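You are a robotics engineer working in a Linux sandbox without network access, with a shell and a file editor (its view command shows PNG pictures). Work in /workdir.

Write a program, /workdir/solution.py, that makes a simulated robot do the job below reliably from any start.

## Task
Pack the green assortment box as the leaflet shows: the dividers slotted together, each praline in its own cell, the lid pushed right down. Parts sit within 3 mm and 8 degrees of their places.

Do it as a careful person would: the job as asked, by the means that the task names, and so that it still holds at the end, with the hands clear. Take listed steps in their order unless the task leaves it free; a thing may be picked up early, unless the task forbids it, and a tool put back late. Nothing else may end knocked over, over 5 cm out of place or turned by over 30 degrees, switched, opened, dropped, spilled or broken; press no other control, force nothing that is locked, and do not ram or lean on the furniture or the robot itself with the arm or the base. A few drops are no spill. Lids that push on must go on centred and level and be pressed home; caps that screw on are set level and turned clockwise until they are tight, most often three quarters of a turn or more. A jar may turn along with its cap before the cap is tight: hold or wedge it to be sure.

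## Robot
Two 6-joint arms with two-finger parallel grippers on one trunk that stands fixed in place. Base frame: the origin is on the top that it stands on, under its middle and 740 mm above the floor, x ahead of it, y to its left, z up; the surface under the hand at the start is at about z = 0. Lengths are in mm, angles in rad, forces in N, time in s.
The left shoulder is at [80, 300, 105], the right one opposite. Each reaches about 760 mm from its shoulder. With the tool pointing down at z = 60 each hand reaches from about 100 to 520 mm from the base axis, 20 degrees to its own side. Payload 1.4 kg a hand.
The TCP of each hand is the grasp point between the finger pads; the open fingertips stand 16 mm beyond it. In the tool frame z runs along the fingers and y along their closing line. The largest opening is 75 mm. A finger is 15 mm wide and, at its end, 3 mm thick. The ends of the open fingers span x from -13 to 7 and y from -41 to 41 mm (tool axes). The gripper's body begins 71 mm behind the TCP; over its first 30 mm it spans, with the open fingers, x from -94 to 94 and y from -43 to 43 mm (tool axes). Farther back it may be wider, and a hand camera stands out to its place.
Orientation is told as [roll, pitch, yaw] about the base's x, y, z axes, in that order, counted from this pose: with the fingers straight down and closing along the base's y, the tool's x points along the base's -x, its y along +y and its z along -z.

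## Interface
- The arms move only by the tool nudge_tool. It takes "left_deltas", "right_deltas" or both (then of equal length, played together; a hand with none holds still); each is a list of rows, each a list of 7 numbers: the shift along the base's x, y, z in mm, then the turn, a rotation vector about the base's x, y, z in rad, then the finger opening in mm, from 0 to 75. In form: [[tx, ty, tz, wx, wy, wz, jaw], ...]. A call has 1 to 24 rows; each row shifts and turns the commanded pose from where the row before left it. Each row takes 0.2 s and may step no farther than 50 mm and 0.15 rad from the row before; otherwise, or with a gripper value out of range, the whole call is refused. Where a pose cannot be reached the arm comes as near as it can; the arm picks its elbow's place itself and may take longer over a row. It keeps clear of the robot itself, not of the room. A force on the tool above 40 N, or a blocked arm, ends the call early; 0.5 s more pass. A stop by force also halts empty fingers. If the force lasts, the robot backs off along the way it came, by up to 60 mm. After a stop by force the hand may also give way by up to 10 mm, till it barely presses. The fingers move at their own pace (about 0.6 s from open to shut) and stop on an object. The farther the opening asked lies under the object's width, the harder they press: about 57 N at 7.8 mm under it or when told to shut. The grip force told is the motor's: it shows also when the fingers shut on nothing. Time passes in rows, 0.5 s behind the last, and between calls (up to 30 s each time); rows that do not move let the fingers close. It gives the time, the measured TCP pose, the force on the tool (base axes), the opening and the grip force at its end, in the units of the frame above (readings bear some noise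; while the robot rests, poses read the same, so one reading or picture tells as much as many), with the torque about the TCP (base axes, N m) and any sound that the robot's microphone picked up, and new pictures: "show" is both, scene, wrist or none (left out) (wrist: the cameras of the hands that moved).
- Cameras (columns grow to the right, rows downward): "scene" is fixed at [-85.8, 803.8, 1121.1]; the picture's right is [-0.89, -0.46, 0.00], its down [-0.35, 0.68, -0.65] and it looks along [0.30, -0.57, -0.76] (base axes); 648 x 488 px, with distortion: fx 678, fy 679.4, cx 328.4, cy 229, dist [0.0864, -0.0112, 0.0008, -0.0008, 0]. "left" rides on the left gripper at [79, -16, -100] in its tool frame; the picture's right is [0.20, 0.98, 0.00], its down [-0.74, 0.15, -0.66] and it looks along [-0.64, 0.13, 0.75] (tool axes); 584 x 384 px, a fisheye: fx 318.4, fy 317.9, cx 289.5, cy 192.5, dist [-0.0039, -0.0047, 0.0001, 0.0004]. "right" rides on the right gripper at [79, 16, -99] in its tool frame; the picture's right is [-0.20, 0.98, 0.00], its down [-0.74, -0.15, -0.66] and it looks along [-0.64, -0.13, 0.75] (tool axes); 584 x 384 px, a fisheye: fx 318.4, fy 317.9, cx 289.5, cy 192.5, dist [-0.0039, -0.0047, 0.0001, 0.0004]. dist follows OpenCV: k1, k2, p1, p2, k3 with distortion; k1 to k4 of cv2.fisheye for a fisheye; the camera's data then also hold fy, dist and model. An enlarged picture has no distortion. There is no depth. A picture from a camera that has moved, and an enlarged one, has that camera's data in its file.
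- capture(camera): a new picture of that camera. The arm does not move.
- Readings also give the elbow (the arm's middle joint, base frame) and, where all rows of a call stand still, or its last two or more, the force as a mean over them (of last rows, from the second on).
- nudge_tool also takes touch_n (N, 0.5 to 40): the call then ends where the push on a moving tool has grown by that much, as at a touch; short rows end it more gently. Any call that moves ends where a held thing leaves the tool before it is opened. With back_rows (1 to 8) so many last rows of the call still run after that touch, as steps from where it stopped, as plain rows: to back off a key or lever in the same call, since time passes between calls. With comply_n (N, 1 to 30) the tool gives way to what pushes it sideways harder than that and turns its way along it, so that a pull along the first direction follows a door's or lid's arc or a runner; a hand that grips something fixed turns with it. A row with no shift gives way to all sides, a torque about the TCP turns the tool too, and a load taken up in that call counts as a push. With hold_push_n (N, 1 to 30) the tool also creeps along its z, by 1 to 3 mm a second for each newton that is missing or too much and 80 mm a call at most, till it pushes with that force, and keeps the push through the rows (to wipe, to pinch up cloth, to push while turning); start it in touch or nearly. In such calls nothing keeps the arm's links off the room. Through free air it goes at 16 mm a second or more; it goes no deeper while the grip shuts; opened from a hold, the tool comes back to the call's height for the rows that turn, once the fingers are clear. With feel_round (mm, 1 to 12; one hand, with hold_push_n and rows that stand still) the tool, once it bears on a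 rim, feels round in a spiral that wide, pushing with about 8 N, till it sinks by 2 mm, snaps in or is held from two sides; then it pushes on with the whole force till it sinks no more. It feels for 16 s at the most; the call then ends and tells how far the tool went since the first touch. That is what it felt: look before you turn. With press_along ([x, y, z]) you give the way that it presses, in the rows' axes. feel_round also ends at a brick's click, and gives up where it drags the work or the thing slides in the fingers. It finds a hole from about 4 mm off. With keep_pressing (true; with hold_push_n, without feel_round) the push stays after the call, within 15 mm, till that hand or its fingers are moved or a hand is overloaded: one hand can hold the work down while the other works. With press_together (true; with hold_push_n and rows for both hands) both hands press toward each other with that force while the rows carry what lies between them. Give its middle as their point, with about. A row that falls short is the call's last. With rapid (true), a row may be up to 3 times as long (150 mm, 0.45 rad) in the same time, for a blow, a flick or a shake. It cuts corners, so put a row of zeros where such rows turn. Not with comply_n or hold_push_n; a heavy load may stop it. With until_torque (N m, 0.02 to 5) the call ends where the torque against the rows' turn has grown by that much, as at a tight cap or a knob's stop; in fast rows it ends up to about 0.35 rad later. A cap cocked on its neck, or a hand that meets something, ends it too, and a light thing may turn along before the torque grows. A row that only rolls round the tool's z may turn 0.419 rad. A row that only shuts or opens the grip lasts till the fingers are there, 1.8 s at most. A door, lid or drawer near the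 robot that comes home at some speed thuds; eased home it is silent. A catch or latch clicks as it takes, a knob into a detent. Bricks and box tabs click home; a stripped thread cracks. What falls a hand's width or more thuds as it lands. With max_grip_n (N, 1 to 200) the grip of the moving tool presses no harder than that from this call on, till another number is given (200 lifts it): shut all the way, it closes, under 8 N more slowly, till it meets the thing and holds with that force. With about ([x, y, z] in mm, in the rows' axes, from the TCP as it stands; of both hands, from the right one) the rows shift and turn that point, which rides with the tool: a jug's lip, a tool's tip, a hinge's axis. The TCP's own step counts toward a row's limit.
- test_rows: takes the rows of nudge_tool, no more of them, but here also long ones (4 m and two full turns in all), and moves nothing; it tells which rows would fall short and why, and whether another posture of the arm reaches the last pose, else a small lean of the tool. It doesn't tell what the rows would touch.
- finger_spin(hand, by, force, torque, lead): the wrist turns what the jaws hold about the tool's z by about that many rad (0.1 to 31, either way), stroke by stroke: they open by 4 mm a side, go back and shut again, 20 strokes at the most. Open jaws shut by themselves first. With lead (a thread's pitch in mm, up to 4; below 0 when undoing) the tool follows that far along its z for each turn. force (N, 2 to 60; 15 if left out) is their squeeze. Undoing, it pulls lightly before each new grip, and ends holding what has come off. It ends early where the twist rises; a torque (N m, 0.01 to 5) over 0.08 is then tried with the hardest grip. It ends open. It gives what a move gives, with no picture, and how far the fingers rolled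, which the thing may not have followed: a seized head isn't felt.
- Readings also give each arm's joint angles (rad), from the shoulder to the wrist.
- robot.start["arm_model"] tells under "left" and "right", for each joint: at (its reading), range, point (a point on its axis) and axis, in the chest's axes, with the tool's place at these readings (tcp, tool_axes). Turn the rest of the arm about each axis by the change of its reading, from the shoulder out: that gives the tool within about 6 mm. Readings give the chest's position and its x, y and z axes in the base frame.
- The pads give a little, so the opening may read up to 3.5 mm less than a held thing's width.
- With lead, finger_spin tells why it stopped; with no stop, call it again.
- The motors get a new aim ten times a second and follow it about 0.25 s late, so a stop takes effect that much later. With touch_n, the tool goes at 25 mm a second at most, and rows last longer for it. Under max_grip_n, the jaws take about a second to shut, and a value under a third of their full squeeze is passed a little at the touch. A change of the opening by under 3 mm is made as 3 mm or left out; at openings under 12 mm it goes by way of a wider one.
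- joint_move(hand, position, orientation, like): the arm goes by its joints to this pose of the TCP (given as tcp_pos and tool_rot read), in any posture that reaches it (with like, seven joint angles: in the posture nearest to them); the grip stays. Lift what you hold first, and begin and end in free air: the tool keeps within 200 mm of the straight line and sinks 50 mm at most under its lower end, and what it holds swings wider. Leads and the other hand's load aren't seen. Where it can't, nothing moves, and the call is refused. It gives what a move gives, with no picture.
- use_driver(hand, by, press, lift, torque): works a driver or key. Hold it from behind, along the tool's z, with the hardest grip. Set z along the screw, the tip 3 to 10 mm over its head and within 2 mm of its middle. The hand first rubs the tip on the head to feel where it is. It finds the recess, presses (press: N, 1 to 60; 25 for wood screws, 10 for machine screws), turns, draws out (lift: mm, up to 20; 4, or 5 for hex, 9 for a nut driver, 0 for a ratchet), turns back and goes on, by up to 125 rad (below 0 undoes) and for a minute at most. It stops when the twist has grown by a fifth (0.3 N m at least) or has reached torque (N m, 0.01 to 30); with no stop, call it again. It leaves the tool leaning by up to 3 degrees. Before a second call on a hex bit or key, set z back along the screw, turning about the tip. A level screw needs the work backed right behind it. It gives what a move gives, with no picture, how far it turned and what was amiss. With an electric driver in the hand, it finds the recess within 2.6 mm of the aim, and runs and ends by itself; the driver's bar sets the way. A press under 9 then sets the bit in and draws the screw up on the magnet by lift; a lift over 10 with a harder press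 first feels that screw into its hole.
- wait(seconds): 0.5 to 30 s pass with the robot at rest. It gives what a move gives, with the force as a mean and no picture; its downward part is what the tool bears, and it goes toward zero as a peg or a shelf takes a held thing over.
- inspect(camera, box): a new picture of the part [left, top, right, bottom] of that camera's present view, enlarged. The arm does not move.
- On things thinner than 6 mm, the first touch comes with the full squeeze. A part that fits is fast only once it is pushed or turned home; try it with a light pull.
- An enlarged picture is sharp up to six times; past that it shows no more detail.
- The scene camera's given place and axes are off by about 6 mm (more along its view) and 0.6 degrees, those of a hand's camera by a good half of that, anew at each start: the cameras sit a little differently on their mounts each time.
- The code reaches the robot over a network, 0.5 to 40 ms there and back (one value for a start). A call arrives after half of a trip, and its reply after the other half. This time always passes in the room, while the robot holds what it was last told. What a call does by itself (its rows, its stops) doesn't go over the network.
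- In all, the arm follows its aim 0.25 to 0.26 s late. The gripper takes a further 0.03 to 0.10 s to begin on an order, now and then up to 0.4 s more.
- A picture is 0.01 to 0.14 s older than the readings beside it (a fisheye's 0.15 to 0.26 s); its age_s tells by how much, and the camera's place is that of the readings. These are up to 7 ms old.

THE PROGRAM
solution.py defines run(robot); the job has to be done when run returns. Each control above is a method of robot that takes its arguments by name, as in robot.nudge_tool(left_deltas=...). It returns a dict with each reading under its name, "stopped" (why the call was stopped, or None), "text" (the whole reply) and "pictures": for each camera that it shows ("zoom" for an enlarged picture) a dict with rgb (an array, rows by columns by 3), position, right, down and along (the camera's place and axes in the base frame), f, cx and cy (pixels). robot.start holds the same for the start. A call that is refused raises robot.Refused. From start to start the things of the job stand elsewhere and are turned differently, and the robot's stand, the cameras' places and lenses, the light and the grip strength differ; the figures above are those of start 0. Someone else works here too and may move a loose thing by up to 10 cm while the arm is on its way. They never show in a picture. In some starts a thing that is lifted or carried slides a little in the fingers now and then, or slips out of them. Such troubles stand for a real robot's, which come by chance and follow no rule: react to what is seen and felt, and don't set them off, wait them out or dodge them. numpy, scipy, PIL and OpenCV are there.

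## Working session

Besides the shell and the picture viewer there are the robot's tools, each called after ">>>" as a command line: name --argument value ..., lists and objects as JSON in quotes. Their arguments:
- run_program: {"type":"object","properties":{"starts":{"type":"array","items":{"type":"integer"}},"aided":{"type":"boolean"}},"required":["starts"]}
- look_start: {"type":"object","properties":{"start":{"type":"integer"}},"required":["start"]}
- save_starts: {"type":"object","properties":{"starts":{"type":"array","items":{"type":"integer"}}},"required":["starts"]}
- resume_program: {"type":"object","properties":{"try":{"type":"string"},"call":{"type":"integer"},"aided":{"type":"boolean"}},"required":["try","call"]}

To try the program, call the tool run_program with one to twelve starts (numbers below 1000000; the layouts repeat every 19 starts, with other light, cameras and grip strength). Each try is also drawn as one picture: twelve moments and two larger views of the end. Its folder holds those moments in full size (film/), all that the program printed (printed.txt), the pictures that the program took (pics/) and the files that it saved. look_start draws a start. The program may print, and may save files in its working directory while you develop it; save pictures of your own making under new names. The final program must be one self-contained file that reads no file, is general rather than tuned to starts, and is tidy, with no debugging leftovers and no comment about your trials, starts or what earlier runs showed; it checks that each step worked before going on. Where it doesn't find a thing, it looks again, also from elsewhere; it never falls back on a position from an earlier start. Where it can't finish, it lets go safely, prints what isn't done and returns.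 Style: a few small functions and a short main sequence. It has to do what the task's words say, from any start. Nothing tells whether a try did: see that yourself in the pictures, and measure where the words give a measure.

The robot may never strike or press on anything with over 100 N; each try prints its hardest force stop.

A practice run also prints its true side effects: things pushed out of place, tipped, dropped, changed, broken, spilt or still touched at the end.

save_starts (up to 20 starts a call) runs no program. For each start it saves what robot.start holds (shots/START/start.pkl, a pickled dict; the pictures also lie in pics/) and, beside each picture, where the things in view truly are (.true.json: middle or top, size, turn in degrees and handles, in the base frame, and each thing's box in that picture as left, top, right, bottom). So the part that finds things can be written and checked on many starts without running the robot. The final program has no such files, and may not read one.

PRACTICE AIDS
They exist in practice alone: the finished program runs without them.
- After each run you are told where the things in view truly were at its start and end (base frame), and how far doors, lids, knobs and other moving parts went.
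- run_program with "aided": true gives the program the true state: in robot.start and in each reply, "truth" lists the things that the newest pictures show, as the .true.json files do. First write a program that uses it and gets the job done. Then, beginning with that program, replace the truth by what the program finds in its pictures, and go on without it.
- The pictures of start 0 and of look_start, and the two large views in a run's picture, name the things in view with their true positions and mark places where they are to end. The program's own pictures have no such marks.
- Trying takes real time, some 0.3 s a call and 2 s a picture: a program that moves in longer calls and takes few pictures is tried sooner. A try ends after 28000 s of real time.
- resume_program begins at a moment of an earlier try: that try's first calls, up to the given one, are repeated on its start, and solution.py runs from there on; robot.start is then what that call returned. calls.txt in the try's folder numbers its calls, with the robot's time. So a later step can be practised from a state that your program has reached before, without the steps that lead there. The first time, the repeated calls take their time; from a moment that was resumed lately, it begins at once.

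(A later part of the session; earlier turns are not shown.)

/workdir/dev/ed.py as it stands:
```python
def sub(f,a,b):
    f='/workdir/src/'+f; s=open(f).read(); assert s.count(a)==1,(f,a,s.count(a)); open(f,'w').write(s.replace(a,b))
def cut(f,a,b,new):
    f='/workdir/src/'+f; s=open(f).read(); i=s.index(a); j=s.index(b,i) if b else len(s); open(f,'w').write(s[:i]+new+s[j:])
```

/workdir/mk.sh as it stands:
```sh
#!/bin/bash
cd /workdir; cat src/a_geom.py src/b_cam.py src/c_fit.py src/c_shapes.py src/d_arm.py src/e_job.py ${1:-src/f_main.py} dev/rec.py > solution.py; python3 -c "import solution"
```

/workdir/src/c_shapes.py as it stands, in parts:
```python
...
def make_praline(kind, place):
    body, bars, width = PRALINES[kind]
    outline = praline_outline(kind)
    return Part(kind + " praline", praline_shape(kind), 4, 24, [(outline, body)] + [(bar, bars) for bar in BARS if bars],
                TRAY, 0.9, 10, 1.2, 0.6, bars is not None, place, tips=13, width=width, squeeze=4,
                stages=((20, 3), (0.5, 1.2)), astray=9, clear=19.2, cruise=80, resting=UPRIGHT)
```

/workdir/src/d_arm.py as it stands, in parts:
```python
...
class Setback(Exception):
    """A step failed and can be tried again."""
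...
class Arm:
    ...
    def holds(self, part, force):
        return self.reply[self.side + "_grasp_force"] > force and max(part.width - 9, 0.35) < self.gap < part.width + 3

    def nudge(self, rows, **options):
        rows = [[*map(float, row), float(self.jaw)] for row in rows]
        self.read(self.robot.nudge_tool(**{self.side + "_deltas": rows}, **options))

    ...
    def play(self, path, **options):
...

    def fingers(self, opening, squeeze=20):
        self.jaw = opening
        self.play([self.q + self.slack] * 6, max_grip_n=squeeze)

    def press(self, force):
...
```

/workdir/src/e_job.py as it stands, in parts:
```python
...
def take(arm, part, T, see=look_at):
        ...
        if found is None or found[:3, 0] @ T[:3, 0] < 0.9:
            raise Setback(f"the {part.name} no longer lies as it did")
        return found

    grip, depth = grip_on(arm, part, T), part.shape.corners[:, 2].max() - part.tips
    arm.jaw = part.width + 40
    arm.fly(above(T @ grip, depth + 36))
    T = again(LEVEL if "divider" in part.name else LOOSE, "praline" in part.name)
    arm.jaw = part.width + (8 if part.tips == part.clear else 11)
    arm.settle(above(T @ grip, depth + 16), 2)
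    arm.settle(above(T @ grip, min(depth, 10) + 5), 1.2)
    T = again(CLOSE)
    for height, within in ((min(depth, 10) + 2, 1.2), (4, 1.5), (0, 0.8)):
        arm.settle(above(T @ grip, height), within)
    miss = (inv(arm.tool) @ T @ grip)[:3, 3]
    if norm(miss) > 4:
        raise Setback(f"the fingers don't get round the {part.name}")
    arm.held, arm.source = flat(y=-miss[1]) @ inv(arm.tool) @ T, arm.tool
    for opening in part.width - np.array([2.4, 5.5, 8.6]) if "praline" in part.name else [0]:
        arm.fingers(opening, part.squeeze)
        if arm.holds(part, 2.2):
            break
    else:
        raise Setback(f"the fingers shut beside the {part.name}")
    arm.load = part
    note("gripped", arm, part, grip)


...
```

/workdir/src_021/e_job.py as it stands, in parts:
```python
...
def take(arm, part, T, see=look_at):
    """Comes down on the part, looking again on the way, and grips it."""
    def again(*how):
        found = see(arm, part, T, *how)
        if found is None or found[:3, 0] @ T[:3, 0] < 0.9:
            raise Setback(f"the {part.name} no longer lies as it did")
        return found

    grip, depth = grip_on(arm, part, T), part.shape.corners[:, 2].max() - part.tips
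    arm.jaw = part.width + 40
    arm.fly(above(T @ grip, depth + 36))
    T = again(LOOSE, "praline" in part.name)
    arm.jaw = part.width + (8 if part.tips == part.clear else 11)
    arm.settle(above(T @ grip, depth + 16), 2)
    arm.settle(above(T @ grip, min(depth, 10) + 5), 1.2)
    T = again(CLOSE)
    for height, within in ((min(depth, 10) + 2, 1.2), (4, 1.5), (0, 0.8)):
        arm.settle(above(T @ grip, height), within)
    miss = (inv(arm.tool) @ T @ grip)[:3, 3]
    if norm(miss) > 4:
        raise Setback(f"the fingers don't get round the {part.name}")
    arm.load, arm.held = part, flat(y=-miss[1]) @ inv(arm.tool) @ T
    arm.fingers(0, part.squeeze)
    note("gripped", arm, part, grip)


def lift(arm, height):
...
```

>>> run_program --starts '[12,14,1,18]' --aided true

```text
start 12: the program ran to its end; ended at 1327 s after 525 calls; force stops 0; side effects: none; picture: runs/031_start12/film.png
truly, at the start (base frame, mm): assortment box middle [304.0, 2.0, 11.0], turned -47.0 degrees; long divider middle [297.0, 266.0, 14.0], turned -100.0 degrees; short divider middle [219.0, 280.0, 14.0], turned -100.0 degrees; short divider middle [258.0, 273.0, 14.0], turned -100.0 degrees; dark praline middle [339.0, -245.0, 16.0], turned -62.0 degrees; white praline middle [273.0, -185.0, 16.0], turned -130.0 degrees; raspberry praline middle [339.0, -305.0, 16.0], turned -45.0 degrees; pistachio praline middle [273.0, -305.0, 16.0], turned -96.0 degrees; orange praline middle [339.0, -185.0, 16.0], turned -79.0 degrees; violet praline middle [273.0, -245.0, 16.0], turned -113.0 degrees; assortment box lid middle [403.0, 298.0, 34.0], turned -161.0 degrees; divider rack middle [292.0, 267.0, 5.0], turned -100.0 degrees; praline tray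 middle [306.0, -245.0, 4.0], turned -90.0 degrees; leaflet middle [568.0, -22.0, 133.0], turned -90.0 degrees
truly, at the end (base frame, mm): assortment box middle [304.0, 2.0, 11.0], turned -47.0 degrees; long divider middle [297.0, 266.0, 14.0], turned -100.0 degrees; short divider middle [219.0, 280.0, 14.0], turned -100.0 degrees; short divider middle [258.0, 273.0, 14.0], turned -100.0 degrees; dark praline middle [341.0, -245.0, 16.0], turned -61.0 degrees; white praline middle [275.0, -185.0, 16.0], turned -130.0 degrees; raspberry praline middle [343.0, -307.0, 16.0], turned -45.0 degrees; pistachio praline middle [273.0, -305.0, 16.0], turned -96.0 degrees; orange praline middle [342.0, -184.0, 16.0], turned -79.0 degrees; violet praline middle [275.0, -246.0, 16.0], turned -113.0 degrees; assortment box lid middle [403.0, 298.0, 34.0], turned -161.0 degrees; praline tray middle [306.0, -245.0, 4.0], turned -90.0 degrees; divider rack middle [292.0, 267.0, 5.0], turned -100.0 degrees; leaflet middle [568.0, -22.0, 133.0], turned -90.0 degrees
one: 8 rasp 16
one: 8 whit 3
one: 8 dark 18
one: 8 oran 18
one: 8 viol 18

start 14: the program ran to its end; ended at 1172 s after 470 calls; force stops 0; side effects: none; picture: runs/031_start14/film.png
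truly, at the start (base frame, mm): assortment box middle [227.0, 57.0, 11.0], turned 171.0 degrees; long divider middle [296.0, 286.0, 14.0], turned -70.0 degrees; short divider middle [221.0, 259.0, 14.0], turned -70.0 degrees; short divider middle [259.0, 272.0, 14.0], turned -70.0 degrees; dark praline middle [338.0, -241.0, 16.0], turned -63.0 degrees; white praline middle [273.0, -181.0, 16.0], turned -131.0 degrees; raspberry praline middle [338.0, -301.0, 16.0], turned -46.0 degrees; pistachio praline middle [272.0, -301.0, 16.0], turned -97.0 degrees; orange praline middle [339.0, -181.0, 16.0], turned -80.0 degrees; violet praline middle [273.0, -241.0, 16.0], turned -114.0 degrees; assortment box lid middle [354.0, 306.0, 35.0], turned -70.0 degrees; divider rack middle [292.0, 284.0, 5.0], turned -70.0 degrees; praline tray middle [305.0, -241.0, 4.0], turned -91.0 degrees; leaflet middle [544.0, -122.0, 133.0], turned -82.0 degrees
truly, at the end (base frame, mm): assortment box middle [227.0, 57.0, 11.0], turned 171.0 degrees; long divider middle [296.0, 286.0, 14.0], turned -70.0 degrees; short divider middle [221.0, 259.0, 14.0], turned -70.0 degrees; short divider middle [259.0, 272.0, 14.0], turned -70.0 degrees; dark praline middle [340.0, -242.0, 16.0], turned -61.0 degrees; white praline middle [274.0, -179.0, 16.0], turned -130.0 degrees; raspberry praline middle [341.0, -302.0, 16.0], turned -46.0 degrees; pistachio praline middle [272.0, -301.0, 16.0], turned -97.0 degrees; orange praline middle [340.0, -179.0, 16.0], turned -79.0 degrees; violet praline middle [274.0, -239.0, 16.0], turned -114.0 degrees; assortment box lid middle [354.0, 306.0, 35.0], turned -70.0 degrees; praline tray middle [305.0, -241.0, 4.0], turned -91.0 degrees; divider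 rack middle [292.0, 284.0, 5.0], turned -70.0 degrees; leaflet middle [544.0, -122.0, 133.0], turned -82.0 degrees
one: 8 rasp 6
one: 8 whit 18
one: 8 dark 18
one: 8 oran 4
one: 8 viol 12

start 1: the program ran to its end; ended at 1465 s after 588 calls; force stops 0; side effects: none; picture: runs/031_start1/film.png
truly, at the start (base frame, mm): assortment box middle [268.0, 1.0, 11.0], turned 126.0 degrees; long divider middle [311.0, 286.0, 14.0], turned -106.0 degrees; short divider middle [234.0, 308.0, 14.0], turned -106.0 degrees; short divider middle [273.0, 297.0, 14.0], turned -106.0 degrees; dark praline middle [327.0, -233.0, 16.0], turned -72.0 degrees; white praline middle [272.0, -163.0, 16.0], turned -140.0 degrees; raspberry praline middle [316.0, -292.0, 16.0], turned -55.0 degrees; pistachio praline middle [251.0, -281.0, 16.0], turned -106.0 degrees; orange praline middle [337.0, -174.0, 16.0], turned -89.0 degrees; violet praline middle [262.0, -222.0, 16.0], turned -123.0 degrees; assortment box lid middle [425.0, 353.0, 32.0], turned 76.0 degrees; divider rack middle [306.0, 287.0, 5.0], turned -106.0 degrees; praline tray middle [294.0, -227.0, 4.0], turned -100.0 degrees; leaflet middle [546.0, -66.0, 133.0], turned -82.0 degrees; wall rack middle [141.0, 270.0, -182.0], turned -90.0 degrees; roof rack middle [141.0, -270.0, -182.0], turned -90.0 degrees
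truly, at the end (base frame, mm): assortment box middle [268.0, 1.0, 11.0], turned 126.0 degrees; long divider middle [311.0, 286.0, 14.0], turned -106.0 degrees; short divider middle [234.0, 308.0, 14.0], turned -106.0 degrees; short divider middle [273.0, 297.0, 14.0], turned -106.0 degrees; dark praline middle [329.0, -234.0, 16.0], turned -70.0 degrees; white praline middle [272.0, -162.0, 16.0], turned -139.0 degrees; raspberry praline middle [320.0, -293.0, 16.0], turned -54.0 degrees; pistachio praline middle [251.0, -281.0, 16.0], turned -106.0 degrees; orange praline middle [337.0, -174.0, 16.0], turned -89.0 degrees; violet praline middle [263.0, -220.0, 16.0], turned -123.0 degrees; assortment box lid middle [425.0, 353.0, 32.0], turned 76.0 degrees; praline tray middle [294.0, -227.0, 4.0], turned -100.0 degrees; divider rack middle [306.0, 287.0, 5.0], turned -106.0 degrees; roof rack middle [141.0, -270.0, -182.0], turned -90.0 degrees; leaflet middle [546.0, -66.0, 133.0], turned -82.0 degrees; wall rack middle [141.0, 270.0, -182.0], turned -90.0 degrees
one: 8 rasp 18
one: 8 whit 13
one: 8 dark 18
one: 8 oran 18
one: 8 viol 18

start 18: the program ran to its end; ended at 1507 s after 602 calls; force stops 0; side effects: none; picture: runs/031_start18/film.png
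truly, at the start (base frame, mm): assortment box middle [292.0, -5.0, 11.0], turned -129.0 degrees; long divider middle [295.0, 292.0, 14.0], turned -96.0 degrees; short divider middle [215.0, 301.0, 14.0], turned -96.0 degrees; short divider middle [255.0, 296.0, 14.0], turned -96.0 degrees; dark praline middle [339.0, -245.0, 16.0], turned -62.0 degrees; white praline middle [273.0, -185.0, 16.0], turned -130.0 degrees; raspberry praline middle [339.0, -305.0, 16.0], turned -45.0 degrees; pistachio praline middle [273.0, -305.0, 16.0], turned -96.0 degrees; orange praline middle [339.0, -185.0, 16.0], turned -79.0 degrees; violet praline middle [273.0, -245.0, 16.0], turned -113.0 degrees; assortment box lid middle [401.0, 371.0, 30.0], turned 144.0 degrees; divider rack middle [290.0, 293.0, 5.0], turned -96.0 degrees; praline tray middle [306.0, -245.0, 4.0], turned -90.0 degrees; leaflet middle [521.0, -62.0, 133.0], turned -85.0 degrees
truly, at the end (base frame, mm): assortment box middle [292.0, -5.0, 11.0], turned -129.0 degrees; long divider middle [295.0, 292.0, 14.0], turned -96.0 degrees; short divider middle [215.0, 301.0, 14.0], turned -96.0 degrees; short divider middle [255.0, 296.0, 14.0], turned -96.0 degrees; dark praline middle [340.0, -244.0, 16.0], turned -61.0 degrees; white praline middle [276.0, -185.0, 16.0], turned -133.0 degrees; raspberry praline middle [341.0, -304.0, 16.0], turned -45.0 degrees; pistachio praline middle [273.0, -305.0, 16.0], turned -96.0 degrees; orange praline middle [342.0, -185.0, 16.0], turned -79.0 degrees; violet praline middle [275.0, -245.0, 16.0], turned -113.0 degrees; assortment box lid middle [401.0, 371.0, 30.0], turned 144.0 degrees; praline tray middle [306.0, -245.0, 4.0], turned -90.0 degrees; divider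 rack middle [290.0, 293.0, 5.0], turned -96.0 degrees; leaflet middle [521.0, -62.0, 133.0], turned -85.0 degrees
one: 8 rasp 18
one: 8 whit 18
one: 8 dark 15
one: 8 oran 18
one: 8 viol 18
```

```bash
cd /workdir; grep -h "^cyc" runs/031*/full.txt | sort -k4 | cut -c7-400 | sed -E 's/[0-9.]+>//g'
```

```text
8 dark [hold -2.0/9] -2.0/10 -1.9/7 -1.7/6 -1.9/7 -1.7/6 -1.7/6 -1.7/5 -1.7/6 [hold -1.9/7] -1.9/8 -2.0/8 -2.2/11 -1.9/8 -1.7/6 -2.0/10 -2.2/11 -2.0/9
8 dark [hold -2.2/10] -2.2/10 -1.9/7 -1.6/6 -1.9/8 -1.9/8 -2.2/10 -1.9/7 -1.9/6 [hold -1.6/6] -1.6/5 -2.2/10 -2.9/8(16) -2.9/6 -3.3/10
8 dark [hold -2.3/10] -2.3/10 -2.0/7 -1.7/6 -1.7/6 -2.0/7 -1.7/6 -2.3/9 -2.3/10 [hold -2.0/7] -2.0/7 -2.3/9 -2.0/7 -2.0/8 -2.0/7 -2.0/8 -1.7/6 -2.3/9
8 dark [hold -2.4/10] -2.4/10 -1.9/7 -1.7/6 -1.9/8 -1.7/6 -1.7/6 -2.1/9 -1.9/6 [hold -2.1/10] -2.1/10 -2.1/8 -2.1/8 -2.4/10 -1.9/7 -2.1/7 -1.9/6 -1.7/6
8 orange [hold -2.4/10] -2.4/10 -2.2/8 -1.9/7 -1.9/6 -2.2/10 -1.9/7 -2.1/7 -1.9/6 [hold -2.1/8] -2.1/8 -2.4/10 -1.9/6 -1.9/6 -1.7/5 -1.7/5 -2.1/7 -2.4/10
8 orange [hold -2.4/9] -2.4/9 -2.8/8 -2.8/7 -2.8/7 -2.4/6 -2.4/5 -2.1/6 -2.1/5 [hold -2.1/5] -2.1/5 -2.8/8 -2.8/7 -2.4/6 -2.4/7 -2.4/5 -2.8/9 -2.8/8
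8 orange [hold -2.5/10] -2.5/10 -2.2/8 -1.9/6 -2.2/7 -1.9/6 -2.5/9 -2.2/8 -2.5/10 [hold -1.9/6] -1.9/6 -2.2/8 -2.5/10 -2.2/8 -2.2/8 -1.9/6 -2.5/9 -2.2/7
8 orange [hold -2.5/9] -2.5/8 -3.0/6 -3.5/10
8 raspberry [hold -2.0/10] -2.0/10 -2.4/9 -2.7/10 -2.0/7 -2.0/6 -2.0/6 -2.0/5 -2.0/7 [hold -2.7/10] -2.7/10 -2.4/8 -2.7/10 -2.7/9 -2.4/7 -2.7/10 -2.4/7 -2.4/6
8 raspberry [hold -2.1/9] -2.1/9 -2.1/10 -2.1/10 -2.1/7 -1.8/8 -2.1/8 -1.8/7 -1.5/6 [hold -2.1/9] -2.1/9 -2.1/11 -2.1/11 -2.1/10 -1.8/6 -1.5/5 -2.1/8 -1.8/6
8 raspberry [hold -2.2/10] -2.2/10 -2.4/7 -2.7/10 -2.9/11 -2.4/7 -2.7/10 -2.7/7 -2.7/6 [hold -2.6/6] -2.6/6 -2.9/8 -2.9/8 -3.3/11 -2.7/7 -3.3/10
8 raspberry [hold -2.4/10] -2.4/10 -2.4/10 -2.9/8 -3.1/10 -2.9/7
8 violet [hold -1.6/5] -1.6/5 -2.1/9 -1.8/7 -2.1/10 -2.1/8 -2.3/11 -2.1/9 -1.8/7 [hold -2.3/10] -2.3/10 -2.1/8 -1.9/9 -1.8/6 -2.3/10 -2.5/7 -2.5/6 -2.8/9
8 violet [hold -2.2/10] -2.2/10 -1.9/8 -2.2/10 -1.9/8 -1.9/6 -1.6/6 -1.6/5 -1.9/7 [hold -2.2/9] -2.2/9 -2.2/11 -1.9/7 -2.2/9 -1.9/7 -2.2/10 -2.2/10 -2.2/8
8 violet [hold -2.3/11] -2.3/11 -1.9/7 -1.6/6 -1.6/6 -1.9/8 -1.6/6 -1.9/8 -1.9/8 [hold -1.9/8] -1.9/8 -2.3/10 -1.9/8 -2.3/11 -2.3/9 -1.9/7 -2.3/9 -1.9/7
8 violet [hold -2.8/8] -2.8/8 -2.8/8 -2.3/7 -2.5/8 -2.8/8 -3.0/10 -2.5/7 -3.0/10 [hold -3.2/8] -3.2/8 -3.2/8
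8 white [hold -2.1/10] -2.1/10 -2.1/8 -2.1/10 -2.1/10 -1.7/7 -1.7/6 -1.7/8 -2.1/10 [hold -2.1/10] -2.1/9(16) -2.1/9 -1.7/7 -2.1/10 -1.7/6 -1.7/6 -1.7/8 -1.7/7
8 white [hold -2.1/7] -2.1/7 -2.1/7 -2.1/7 -2.1/7 -2.5/10 -2.3/8 -1.8/6 -2.1/7 [hold -1.8/6] -1.8/6 -2.1/7 -1.8/6 -2.1/7 -1.8/6 -2.5/9 -2.3/7 -2.5/10
8 white [hold -2.4/9] -2.4/9 -1.8/6 -2.4/8 -2.4/10 -2.7/7 -3.0/9 -2.7/6 -2.4/6 [hold -2.4/5] -2.4/6 -3.0/8 -3.3/9
8 white [hold -3.3/8] -3.5/8(15) -3.3/8
```

```bash
cd /workdir && cp -r src src_023 && python3 - <<'E'
import sys; sys.path.insert(0,'dev')
from ed import *
sub('d_arm.py','''    def fingers(self, opening, squeeze=20):
        self.jaw = opening
        self.play([self.q + self.slack] * 6, max_grip_n=squeeze)
''','''    def fingers(self, opening, squeeze=200):
        """Brings the arm to rest, then moves the fingers alone."""
        rest = self.q + self.slack
        self.play([rest])
        self.jaw = opening
        self.play([rest], max_grip_n=squeeze)
''')
sub('d_arm.py','rows = [[*map(float, row), float(self.jaw)] for row in rows]','rows = [np.r_[row, self.jaw].round(6).tolist() for row in rows]')
sub('e_job.py','arm.jaw = part.width + (8 if part.tips == part.clear else 11)','arm.jaw = part.width + (9.6 if "praline" in part.name else 11)')
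cut('e_job.py','    for opening in part.width - np.array','    arm.load = part','''    arm.fingers(0, part.squeeze)
    if not arm.holds(part, 2.2):
        raise Setback(f"the fingers shut beside the {part.name}")
''')
sub('c_shapes.py','squeeze=4,','squeeze=8,')
E
./mk.sh; for r in 13 17 18; do echo == $r; sed -n '/STEP lid/,$p' runs/023_start$r/full.txt | grep -v -E "\] (fit|colour|stage|TEXT)" | sed -E 's/ +/ /g; s/\[ /[/g; s/ \]/]/g; s/-?0\. /0 /g' | cut -c1-125 | head -42; done
```

```text
== 13
[654] STEP lid
[690] gripped lid gap 16.3 F 25.5 held err [-0.1 0 -0.6 0 0.1 -0.]
[695] in box [1. 1.6 37.1 0.3 -1.1 -0.5] held [-0.6 0.1 50.4 0 -0.1 0.1] F [0.6, -1.3, -1.4] gap 16.3
[700] in box [0.9 0.4 21.3 0.1 -2.2 0.3] held [-0.6 0.1 50.4 0 -0.1 0.1] F [0.4, 2.8, -2.1] gap 16.3
[706] in box [-0.5 0.8 22.1 0.1 -3.1 -0.1] held [-0.6 0.1 50.4 -0.1 -0.1 0.1] F [0.4, -2.1, -0.6] gap 16.3
[715] in box [0.8 -0.8 23.2 -0.2 -3.5 0.1] held [-0.5 0.1 50.4 0 0.1 0.] F [1.3, 0.3, -1.4] gap 16.3
[724] in box [4.6 0.2 14.8 -0.2 2.1 -0.1] held [-0.5 0.1 50.5 0 0.1 0.1] F [-0.3, 0.5, -1.1] gap 16.3
[731] in box [2. 0 16.7 0.2 6.1 -0.2] held [-0.5 0.1 50.4 0 0.1 0.1] F [-0.1, 0.2, -0.6] gap 16.3
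[740] in box [3.7 -0.4 17.5 0.2 0.7 0.2] held [-0.5 0.1 50.4 0 0 0.1] F [-0.5, 1.3, -1.9] gap 16.3
[749] in box [-0.6 -0.4 22.5 0.1 -3.7 0.] held [-0.5 0.1 50.4 0 0 0.1] F [0.0, 1.1, -0.9] gap 16.3
[756] in box [-0.3 0.2 22.5 0.4 -3.2 0.] held [-0.5 0.1 50.4 0 0.1 0.1] F [0.6, 0.0, -0.1] gap 16.3
[761] in box [2.2 -0.8 19.6 -0.7 -0.4 -0.1] held [-0.5 0.1 50.4 0 0.1 0.1] F [0.7, -1.0, 0.2] gap 16.3
[765] in box [-0.2 0.4 17. 0.2 3.9 0.1] held [-0.5 0.1 50.4 0 0.1 0.1] F [1.3, -0.9, -0.6] gap 16.3
[772] in box [-0.2 0.2 16.4 0.6 -3.1 0.8] held [-0.5 0.1 50.4 0 0.1 0.1] F [1.5, 0.5, -1.1] gap 16.3
[788] in box [-1.1 0.8 21.8 -0.7 -0.9 -0.3] held [-0.5 0.1 50.4 0 0.1 0.1] F [0.5, -0.3, -0.7] gap 16.3
[792] in box [1.2 -0.8 19.1 -0.2 0.3 0.1] held [-0.5 0.1 50.4 0 0.1 0.1] F [1.4, 0.0, -0.9] gap 16.3
[797] in box [0.9 -0.7 15.9 0.3 4.1 0.2] held [-0.5 0.1 50.4 0 0.1 0.1] F [-0.1, 1.4, -2.1] gap 16.3
[805] in box [0.1 0.7 18.9 0 0.6 -0.3] held [-0.7 0.1 50.4 -0.1 -0.2 0.1] F [-1.9, 2.9, -2.0] gap 16.3
[813] in box [0.6 0.3 20.1 0.4 0 0.2] held [-0.7 0.1 50.4 -0.1 -0.2 0.1] F [1.2, -0.1, 0.1] gap 16.3
[818] in box [-1. -0.1 21.5 0.1 -2.4 -0.] held [-0.7 0.1 50.4 -0.1 -0.2 0.1] F [-0.2, -0.3, -1.6] gap 16.3
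[826] in box [1.6 0.1 18.8 -0.1 0.8 0.1] held [-0.6 0.1 50.4 0 -0.1 0.1] F [-0.3, -0.5, -1.3] gap 16.3
[836] in box [0.5 -0.7 18.6 -0.2 1.5 -0.2] held [-0.6 0.1 50.4 0 -0.1 0.1] F [1.4, -0.4, -0.6] gap 16.3
[837] RETRY the lid does not go in [202.6 18.1 74.6]
[856] in box [-23.4 -0.3 41.6 -2.4 4. 1.9] held [-0.6 0.1 50.4 0 -0.1 0.1] F [-0.3, 0.0, 0.4] gap 16.3
[868] in box [-0.6 -0.3 23. -0.4 -3. 0.1] held [-0.6 0 50.4 0 -0.1 0.1] F [-0.9, 1.9, -1.6] gap 16.3
[878] in box [-0.8 0.4 22.4 0.1 -1.9 0.] held [-0.6 0 50.4 0 -0.1 0.1] F [0.8, -1.7, -0.5] gap 16.3
[887] in box [1.2 -0.2 16.8 -0.3 2.9 -0.3] held [-0.6 0.1 50.5 0 0 0.1] F [0.4, -0.4, 0.1] gap 16.3
[896] in box [-1. 0 20.5 0.2 -1.5 0.1] held [-0.8 0.1 50.4 0 -0.3 0.1] F [-0.9, 1.7, -0.8] gap 16.3
[901] in box [0.7 0.1 18.8 0 0.8 0.2] held [-0.8 0.1 50.4 0 -0.3 0.1] F [0.1, -1.5, -0.3] gap 16.3
[906] in box [-0.8 0.4 19. 0.1 -0.3 0.1] held [-0.8 0.1 50.4 0 -0.4 0.1] F [-0.7, 0.2, -0.7] gap 16.3
[913] in box [0.2 0 20.5 -0.1 -1.1 -0.] held [-0.8 0.1 50.4 0 -0.3 0.1] F [0.1, -1.4, -0.2] gap 16.3
[917] in box [0 -0.8 21.6 -0.2 -1.5 -0.1] held [-0.8 0.1 50.4 0 -0.3 0.1] F [0.1, -1.2, -1.2] gap 16.3
[923] in box [1.2 0.5 19. 0.2 0.1 0.4] held [-0.8 0.1 50.4 0 -0.4 0.1] F [0.8, -0.6, -0.2] gap 16.3
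[931] in box [0.1 0.7 15.4 -0.2 4.6 -0.4] held [-0.8 0.1 50.4 0 -0.3 0.1] F [1.0, -1.4, -0.7] gap 16.3
[944] in box [0.2 0.2 19.3 0 -0.7 -0.1] held [-0.8 0.1 50.4 0 -0.3 0.1] F [0.5, 1.2, -2.3] gap 16.3
[954] in box [0.1 -0.1 16.2 -0.1 -1.2 0.1] held [-0.9 0.1 50.4 -0.1 -0.4 0.1] F [0.5, -1.8, -0.9] gap 16.3
[959] in box [-0.4 -0.7 20.7 0 -0.8 0.1] held [-0.9 0.1 50.4 0 -0.4 0.1] F [2.0, -2.6, 0.3] gap 16.3
[964] in box [-0.2 0.1 18.1 -0.3 2.4 -0.2] held [-0.9 0.1 50.5 0 -0.4 0.1] F [0.1, 0.3, -0.5] gap 16.3
[970] in box [-1.3 0.1 16.6 0.1 -2.6 -0.] held [-0.9 0.1 50.4 0 -0.4 0.1] F [0.3, 0.2, -1.0] gap 16.3
[974] in box [1. 0 22.4 0.5 -2.9 1.] held [-0.9 0.1 50.4 0 -0.4 0.1] F [-1.3, 1.4, -1.9] gap 16.3
[979] in box [-0.7 0 21.7 -0.5 -1. -0.9] held [-0.8 0.1 50.5 0 -0.4 0.1] F [0.8, -2.5, -0.2] gap 16.3
[987] in box [0.6 -0.5 19.7 -0.3 0.1 -0.3] held [-0.8 0.1 50.5 0 -0.4 0.1] F [-0.3, 1.2, -1.9] gap 16.3
== 17
[650] STEP lid
[686] gripped lid gap 16.2 F 21.2 held err [-1.2 0.1 -0.5 0.1 0.1 -0.4]
[692] in box [-2.3 -2.3 35.8 -0.3 1. 1.2] held [-0.3 0.2 50.5 0 0.3 0.1] F [-1.0, 0.8, -1.2] gap 16.2
[711] in box [-0.8 -0.3 12.7 -0.4 0.4 0.1] held [-0.3 0.2 50.6 -0.1 0.4 0.1] F [3.3, -5.5, 0.3] gap 16.2
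[729] in box [-0.9 -0.8 18.6 0.8 -0.4 0.2] held [-0.5 0.5 50.5 -0.5 0 0.] F [1.3, -2.3, 2.2] gap 16.2
[739] in box [-1. -1.2 15.5 0 0.1 -0.] held [-0.5 0.5 50.5 -0.6 0.1 0.1] F [1.0, -3.1, 1.8] gap 16.2
[757] in box [-0.9 -1.5 15.9 -0.1 0 0.] held [-0.5 0.5 50.5 -0.5 0.1 0.] F [2.3, -2.8, 1.5] gap 16.2
[775] in box [-0.5 -0.7 16.4 0 0 0.] held [-0.5 0.4 50.6 -0.5 0.1 0.] F [0.5, -2.7, 1.3] gap 16.2
[793] in box [-0.8 -0.3 15.9 -0.1 -0.1 0.1] held [-0.6 0.5 50.5 -0.5 -0.1 -0.] F [0.9, -1.3, 1.2] gap 16.2
[811] in box [-0.8 -1.4 16.5 -0.1 0.1 0.] held [-0.6 0.5 50.5 -0.5 -0.1 -0.] F [0.6, -1.0, 1.2] gap 16.2
[829] in box [-1.9 -1.2 16.8 -0.3 0.1 0.3] held [-0.7 0.4 50.5 -0.4 -0.3 -0.] F [1.1, -1.4, 0.9] gap 16.2
[847] in box [0.1 -1.6 15.9 -0.3 0.1 -0.2] held [-0.6 0.4 50.5 -0.4 -0.1 -0.] F [0.6, -2.0, 2.5] gap 16.2
[865] in box [-1.3 -1.4 15.6 -0.2 0 0.1] held [-0.6 0.4 50.5 -0.4 -0.1 0.] F [0.6, -1.2, 1.6] gap 16.2
[883] in box [-0.7 -1.2 17. -0.2 0 0.] held [-0.6 0.3 50.5 -0.3 -0.1 0.] F [0.3, -1.7, 0.9] gap 16.2
[901] in box [0 -0.9 16.3 0 0 -0.1] held [-0.6 0.3 50.5 -0.3 -0.1 0.] F [-0.5, -0.4, 0.7] gap 16.2
[919] in box [-1.4 -1.2 17.8 -0.2 -0.1 0.2] held [-0.6 0.3 50.5 -0.3 -0.1 0.] F [0.7, -1.1, 1.0] gap 16.2
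[937] in box [-1. -1.7 16.9 -0.4 0 0.1] held [-0.6 0.3 50.5 -0.3 -0.1 0.] F [0.0, -1.7, 1.5] gap 16.2
[955] in box [-0.5 -1.7 15.6 -0.1 0.2 -0.1] held [-0.6 0.3 50.5 -0.2 -0.1 0.] F [2.0, -2.0, 0.6] gap 16.2
[973] in box [-0.4 -1.7 15.4 0 0 -0.] held [-0.6 0.3 50.5 -0.2 -0.1 0.] F [1.1, -3.0, 0.9] gap 16.2
[991] in box [-0.9 -2.1 16.8 -0.2 0.1 0.] held [-0.6 0.3 50.5 -0.2 -0.1 0.] F [1.7, -3.0, 2.4] gap 16.2
[1009] in box [-1.2 -1.9 15.9 -0.2 0.1 -0.1] held [-0.7 0.2 50.5 -0.2 -0.2 0.] F [2.3, -3.3, 1.5] gap 16.2
[1027] in box [-0.9 -1.6 15.6 -0.1 0.1 -0.1] held [-0.7 0.2 50.5 -0.2 -0.2 0.] F [0.7, -1.9, 0.6] gap 16.2
[1043] RETRY the lid does not go in [210.9 35.5 72.1]
[1063] in box [-5.8 13.3 39.4 -0.8 0.5 -0.6] held [-0.7 0.2 50.5 -0.1 -0.2 0.] F [1.0, -1.0, -0.5] gap 16.2
[1082] in box [1. 3.6 17. 0.5 0.1 -0.3] held [-0.6 -0.1 50.5 0.3 -0.2 0.] F [3.6, -5.3, 4.3] gap 16.2
[1100] in box [-0.4 -0.8 14. 0.1 -0.1 -0.1] held [-0.7 -0.1 50.5 0.3 -0.2 0.] F [0.6, -2.4, 2.3] gap 16.2
[1118] in box [-1.2 -0.9 15.7 -0.1 0.1 0.] held [-0.7 -0.1 50.5 0.3 -0.2 0.] F [0.0, -1.2, 0.9] gap 16.2
[1136] in box [-1.2 -1.1 15.1 0 0 0.] held [-0.7 0 50.5 0.2 -0.2 0.] F [1.4, -3.0, 1.7] gap 16.2
[1154] in box [0 -0.9 14.8 0 0 -0.1] held [-0.7 0 50.5 0.2 -0.2 0.1] F [0.3, -1.1, 0.6] gap 16.2
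[1172] in box [-1. -1. 16.9 -0.1 0 0.] held [-0.7 0 50.5 0.2 -0.2 0.1] F [1.6, -3.0, 2.9] gap 16.2
[1190] in box [-1.4 -1.6 15.7 -0.2 0.2 0.] held [-0.7 0 50.5 0.2 -0.3 0.1] F [1.6, -3.9, 2.5] gap 16.2
[1208] in box [-1.2 -2. 16.2 -0.1 0.1 0.1] held [-0.7 0.1 50.5 0.1 -0.2 0.1] F [1.8, -4.9, 2.8] gap 16.2
[1226] in box [0.2 -1.6 16. 0 -0.1 -0.1] held [-0.7 0.1 50.5 0.1 -0.2 0.1] F [1.2, -3.7, 2.2] gap 16.2
[1244] in box [-1.2 -1.2 15. 0 0.1 0.] held [-0.7 0.1 50.5 0 -0.1 0.1] F [2.3, -3.2, 2.7] gap 16.2
[1262] in box [-1.1 -1. 14.9 0.1 0 -0.] held [-0.6 0.1 50.5 0 -0.1 0.1] F [1.2, -4.1, 2.6] gap 16.2
[1280] in box [-1. -0.8 12. -0.1 0.1 -0.] held [-0.6 0.1 50.5 0 -0.1 0.1] F [0.9, -5.1, 2.9] gap 16.2
[1298] in box [-0.3 -0.8 11.4 -0.3 0.1 -0.1] held [-0.7 0.2 50.5 -0.1 -0.2 0.1] F [0.8, -4.3, 2.1] gap 16.2
[1316] in box [-0.7 -0.8 2.5 0 -0.2 0.] held [-0.8 0.1 50.4 0 -0.4 0.1] F [2.0, -2.6, 0.9] gap 16.2
[1336] in box [-0.3 -0.8 2.3 -0.1 0.1 -0.2] held [-0.7 0.1 50.5 0 -0.1 0.1] F [0.8, -2.9, 2.2] gap 16.2
[1356] in box [-0.3 -0.8 8.8 0.1 0 -0.] held [-0.7 0.2 50.5 -0.1 -0.2 0.1] F [1.4, -2.2, 2.5] gap 16.2
[1375] in box [-0.8 -0.7 4.4 -0.1 0.1 -0.1] held [-0.7 0.2 50.5 -0.1 -0.2 0.1] F [0.0, -2.2, 1.6] gap 16.2
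[1395] in box [-0.6 -0.7 0.5 0.1 -0.2 0.] held [-0.7 0.2 50.5 -0.1 -0.2 0.1] F [1.7, -5.3, 3.1] gap 16.2
== 18
[692] STEP lid
[748] gripped lid gap 16.3 F 20.1 held err [-1.2 0.2 0.9 0.3 0.4 -0.4]
[753] in box [4. 5.1 38.3 -2.4 -1.1 1.5] held [-0.8 0 48.9 0 -0.4 0.9] F [0.3, 0.1, -0.6] gap 16.3
[773] in box [3.2 2.7 17.2 -0.3 0.3 1.7] held [-1.2 0.3 48.9 -0.4 -1. 0.6] F [2.4, -6.7, 6.1] gap 16.3
[791] in box [-0.1 5. 16.1 -0.7 0.1 0.6] held [-1.4 0.5 48.9 -0.8 -1.2 0.5] F [2.5, -7.0, 5.2] gap 16.3
[809] in box [0.2 4.6 16.1 -0.7 0 0.5] held [-1.5 0.7 48.9 -0.9 -1.4 0.5] F [2.4, -5.6, 6.2] gap 16.3
[827] in box [0.5 4.7 15.9 -1.1 0.1 0.3] held [-1.6 0.8 48.9 -1.1 -1.5 0.4] F [1.2, -5.2, 4.0] gap 16.3
[845] in box [0.7 4.5 15.8 -1. 0 0.3] held [-1.7 0.9 48.8 -1.2 -1.7 0.4] F [1.9, -6.1, 5.5] gap 16.3
[863] in box [1. 4.3 15.6 -1.2 0.1 0.2] held [-1.7 0.9 48.9 -1.3 -1.7 0.3] F [1.7, -5.9, 6.2] gap 16.3
[881] in box [1.1 4.1 16. -0.9 0.1 0.3] held [-1.8 1. 48.9 -1.4 -1.9 0.3] F [2.1, -5.4, 4.6] gap 16.3
[899] in box [1. 4.1 16.3 -0.5 0.1 0.4] held [-2.1 1. 48.9 -1.4 -2.2 0.2] F [1.0, -5.5, 7.1] gap 16.3
[917] in box [1.1 4. 16.4 -0.4 0.1 0.5] held [-2.2 1. 48.9 -1.4 -2.4 0.1] F [2.1, -7.4, 5.3] gap 16.3
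[935] in box [1.3 3.9 16.1 -0.7 0.1 0.4] held [-2.4 1. 48.9 -1.4 -2.8 0.1] F [1.3, -7.3, 6.4] gap 16.3
[953] in box [1.4 3.7 16.1 -0.7 0.1 0.4] held [-2.6 1. 48.9 -1.5 -3. 0.1] F [2.1, -5.5, 7.5] gap 16.3
[971] in box [1.5 3.6 15.9 -1. 0.1 0.5] held [-2.9 1. 48.9 -1.5 -3.5 -0.] F [2.1, -4.8, 5.0] gap 16.3
[989] in box [1.6 3.5 16. -0.9 0.1 0.5] held [-3.2 1. 49. -1.5 -3.9 -0.1] F [2.6, -7.8, 4.7] gap 16.3
[1007] in box [1.5 3.1 16.4 -0.6 0.1 0.5] held [-3.5 1. 48.7 -1.4 -4.6 -0.1] F [1.6, -7.7, 5.4] gap 16.3
[1025] in box [-0.1 0.1 6.9 -0.3 0 0.1] held [-3.5 0.8 49. -1.1 -4.3 -0.] F [2.0, -5.0, 1.1] gap 16.3
[1040] in box [0.4 0.5 0.4 -0.2 0.2 0.] held [-3.5 0.5 48.9 -0.8 -4.4 0.] F [2.6, -7.0, 4.9] gap 16.3
[1041] pressed [210.9 -14.2 54.8] [-1.2, -4.3, 27.9]
[1048] FINAL lid [0.4 0.1 0.4 -0.2 0.1 0.] held [-3.5 0.5 48.9 -0.8 -4.4 0.] F [-0.2, -0.8, -1.5] gap 75.1
Done: the box is packed and closed.
```

```bash
cd /workdir && cat > tmp/a.py <<'E'
import pickle,sys,numpy as np
np.set_printoptions(precision=3,suppress=True,linewidth=200)
run,a,b=sys.argv[1],int(sys.argv[2]),int(sys.argv[3]); side=sys.argv[4] if len(sys.argv)>4 else 'left'
L=pickle.load(open(f'runs/{run}/log.pkl','rb'))
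print(np.array(L[0][2]['arm_model'][side]['range']).T)
for j in range(a,b):
    n,k,o=L[j]
    if side+'_tcp_pos' not in o: print(j,n); continue
    d=np.array(k.get(side+'_deltas',[[0]*7]))
    print(j,n[:5],len(d),o[side+'_tcp_pos'],o[side+'_tool_rot'],np.array(o[side+'_joint angles'])[[0,1,3,4,5,6]],'first',d[0,:6].round(2),str(o['stopped'] or '')[:30],[l[:110] for l in o['text'].split('\n') if 'reach' in l or 'short' in l or 'limit' in l])
E
python3 tmp/a.py 023_start17 737 762; python3 tmp/a.py 023_start18 800 812
```

```text
[[-2.583 -1.536  0.     0.035 -1.536  0.035 -2.059]
 [ 3.019  2.059  0.     3.054  1.536  3.107  2.059]]
737 nudge 2 [211.3, 35.7, 72.6] [0.014, -0.043, -2.218] [ 1.161  0.188  1.822  1.1    1.539 -1.058] first [ 0.19  0.73 13.08 -0.    0.03  0.02]  []
738 inspect
739 inspect
740 nudge 2 [211.1, 35.9, 72.7] [0.012, -0.042, -2.22] [ 1.161  0.187  1.822  1.1    1.539 -1.058] first [ 0.    0.64 16.64  0.01  0.    0.  ]  []
741 nudge 2 [211.2, 36.0, 72.7] [0.012, -0.042, -2.218] [ 1.161  0.187  1.822  1.1    1.539 -1.058] first [ 0.14 -0.58 15.74  0.01  0.   -0.  ]  []
742 nudge 2 [211.5, 36.2, 72.6] [0.012, -0.042, -2.218] [ 1.159  0.187  1.822  1.1    1.539 -1.058] first [ 0.29 -0.35 15.64  0.01  0.    0.  ]  []
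743 nudge 2 [211.0, 35.9, 72.6] [0.012, -0.042, -2.22] [ 1.161  0.187  1.822  1.1    1.539 -1.058] first [ 0.53 -0.33 15.77  0.01  0.    0.  ]  []
744 nudge 2 [211.2, 36.0, 72.6] [0.012, -0.042, -2.218] [ 1.161  0.187  1.824  1.1    1.539 -1.058] first [-0.26 -0.86 15.85  0.01  0.   -0.  ]  []
745 nudge 2 [211.4, 36.1, 72.6] [0.012, -0.042, -2.218] [ 1.159  0.187  1.824  1.1    1.539 -1.058] first [ 0.4  -0.37 15.76  0.01  0.    0.  ]  []
746 nudge 2 [211.5, 36.1, 72.4] [0.012, -0.042, -2.218] [ 1.159  0.187  1.824  1.1    1.539 -1.058] first [ 0.42 -0.4  15.78  0.01  0.    0.  ]  []
747 nudge 2 [210.8, 36.1, 72.7] [0.012, -0.042, -2.22] [ 1.161  0.187  1.822  1.101  1.541 -1.058] first [ 0.27 -0.39 15.77  0.01  0.    0.  ]  []
748 nudge 2 [211.0, 35.8, 72.5] [0.01, -0.044, -2.218] [ 1.161  0.188  1.82   1.101  1.539 -1.058] first [-0.07  0.12  2.05  0.03  0.05  0.02]  []
749 nudge 2 [211.1, 35.8, 72.5] [0.012, -0.044, -2.218] [ 1.159  0.188  1.822  1.101  1.539 -1.058] first [ 0.29 -0.66 13.78  0.01  0.    0.  ]  []
750 nudge 2 [211.8, 35.8, 72.7] [0.012, -0.044, -2.216] [ 1.157  0.188  1.82   1.101  1.539 -1.058] first [ 0.26 -0.38 14.56  0.01  0.    0.  ]  []
751 nudge 2 [211.4, 35.4, 73.0] [0.012, -0.044, -2.218] [ 1.161  0.188  1.819  1.103  1.539 -1.058] first [-4.68 -2.86 13.7   0.01  0.   -0.02]  []
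752 nudge 2 [210.8, 35.3, 73.2] [0.012, -0.044, -2.22] [ 1.161  0.188  1.819  1.103  1.539 -1.058] first [-0.15 -0.16 13.44  0.01  0.   -0.  ]  []
753 nudge 2 [211.7, 35.8, 73.1] [0.012, -0.044, -2.217] [ 1.159  0.188  1.819  1.103  1.539 -1.058] first [ 4.85  2.59 13.64  0.01  0.    0.02]  []
754 nudge 2 [211.2, 35.6, 73.1] [0.012, -0.044, -2.22] [ 1.161  0.188  1.819  1.103  1.539 -1.058] first [-4.33 -2.69 13.43  0.01  0.   -0.02]  []
755 nudge 2 [211.3, 35.6, 73.1] [0.012, -0.044, -2.22] [ 1.161  0.188  1.82   1.101  1.539 -1.058] first [-0.03 -0.45 13.68  0.01  0.   -0.  ]  []
756 inspect
757 inspect
758 nudge 2 [211.4, 34.9, 74.6] [0.014, -0.044, -2.219] [ 1.161  0.188  1.813  1.107  1.539 -1.058] first [ 0.06  0.1  15.36  0.01  0.    0.  ]  []
759 nudge 2 [211.1, 34.9, 74.5] [0.012, -0.044, -2.22] [ 1.161  0.188  1.813  1.107  1.539 -1.058] first [-0.29  0.2  13.97  0.01  0.    0.  ]  []
760 nudge 2 [210.9, 34.7, 74.5] [0.012, -0.044, -2.22] [ 1.162  0.188  1.813  1.107  1.539 -1.058] first [-0.43  0.29 12.72  0.01  0.01 -0.  ]  []
761 nudge 2 [211.0, 35.6, 73.5] [0.01, -0.042, -2.22] [ 1.161  0.188  1.819  1.105  1.539 -1.058] first [ 4.67  3.24 12.77  0.01  0.    0.02]  []
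[[-2.583 -1.536  0.     0.035 -1.536  0.035 -2.059]
 [ 3.019  2.059  0.     3.054  1.536  3.107  2.059]]
800 nudge 2 [196.1, -18.3, 75.3] [0.068, 0.004, -2.236] [ 1.29   0.337  1.63   1.121  1.613 -0.948] first [ 4.76  4.3  -9.55  0.06  0.07 -0.01]  []
801 nudge 2 [196.4, -18.3, 75.3] [0.066, 0.003, -2.236] [ 1.288  0.339  1.627  1.124  1.613 -0.949] first [ 4.2   4.18 -9.84  0.06  0.07 -0.01]  []
802 nudge 2 [196.9, -18.0, 75.1] [0.066, 0.003, -2.236] [ 1.288  0.339  1.627  1.124  1.613 -0.949] first [ 5.2   4.19 -8.8   0.06  0.07 -0.01]  []
803 nudge 2 [197.0, -18.0, 75.1] [0.064, 0.003, -2.236] [ 1.286  0.34   1.625  1.126  1.611 -0.951] first [ 4.32  4.07 -9.45  0.06  0.07 -0.02]  []
804 nudge 2 [196.7, -18.4, 75.3] [0.063, 0.005, -2.238] [ 1.288  0.342  1.621  1.129  1.611 -0.951] first [ 4.01  3.66 -8.34  0.06  0.07 -0.02]  []
805 nudge 2 [196.9, -18.3, 75.3] [0.061, 0.005, -2.238] [ 1.288  0.344  1.62   1.131  1.611 -0.951] first [ 4.61  3.64 -7.32  0.06  0.07 -0.02]  []
806 nudge 2 [196.9, -18.2, 75.2] [0.065, 0.005, -2.237] [ 1.288  0.34   1.623  1.127  1.613 -0.951] first [ 4.44  3.81 -7.18  0.06  0.07 -0.02]  []
807 nudge 2 [196.9, -18.2, 75.1] [0.065, 0.005, -2.237] [ 1.288  0.342  1.623  1.126  1.613 -0.951] first [ 4.17  4.02 -9.17  0.06  0.07 -0.01]  []
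808 inspect
809 inspect
810 nudge 2 [196.7, -18.1, 75.1] [0.068, 0.005, -2.238] [ 1.29   0.339  1.628  1.124  1.614 -0.949] first [ 5.14  4.3  -8.83  0.06  0.07 -0.01]  []
811 nudge 2 [196.5, -18.1, 75.0] [0.07, 0.005, -2.237] [ 1.29   0.337  1.632  1.119  1.616 -0.949] first [  3.87   4.16 -10.18   0.06   0.07  -0.01]  []
```

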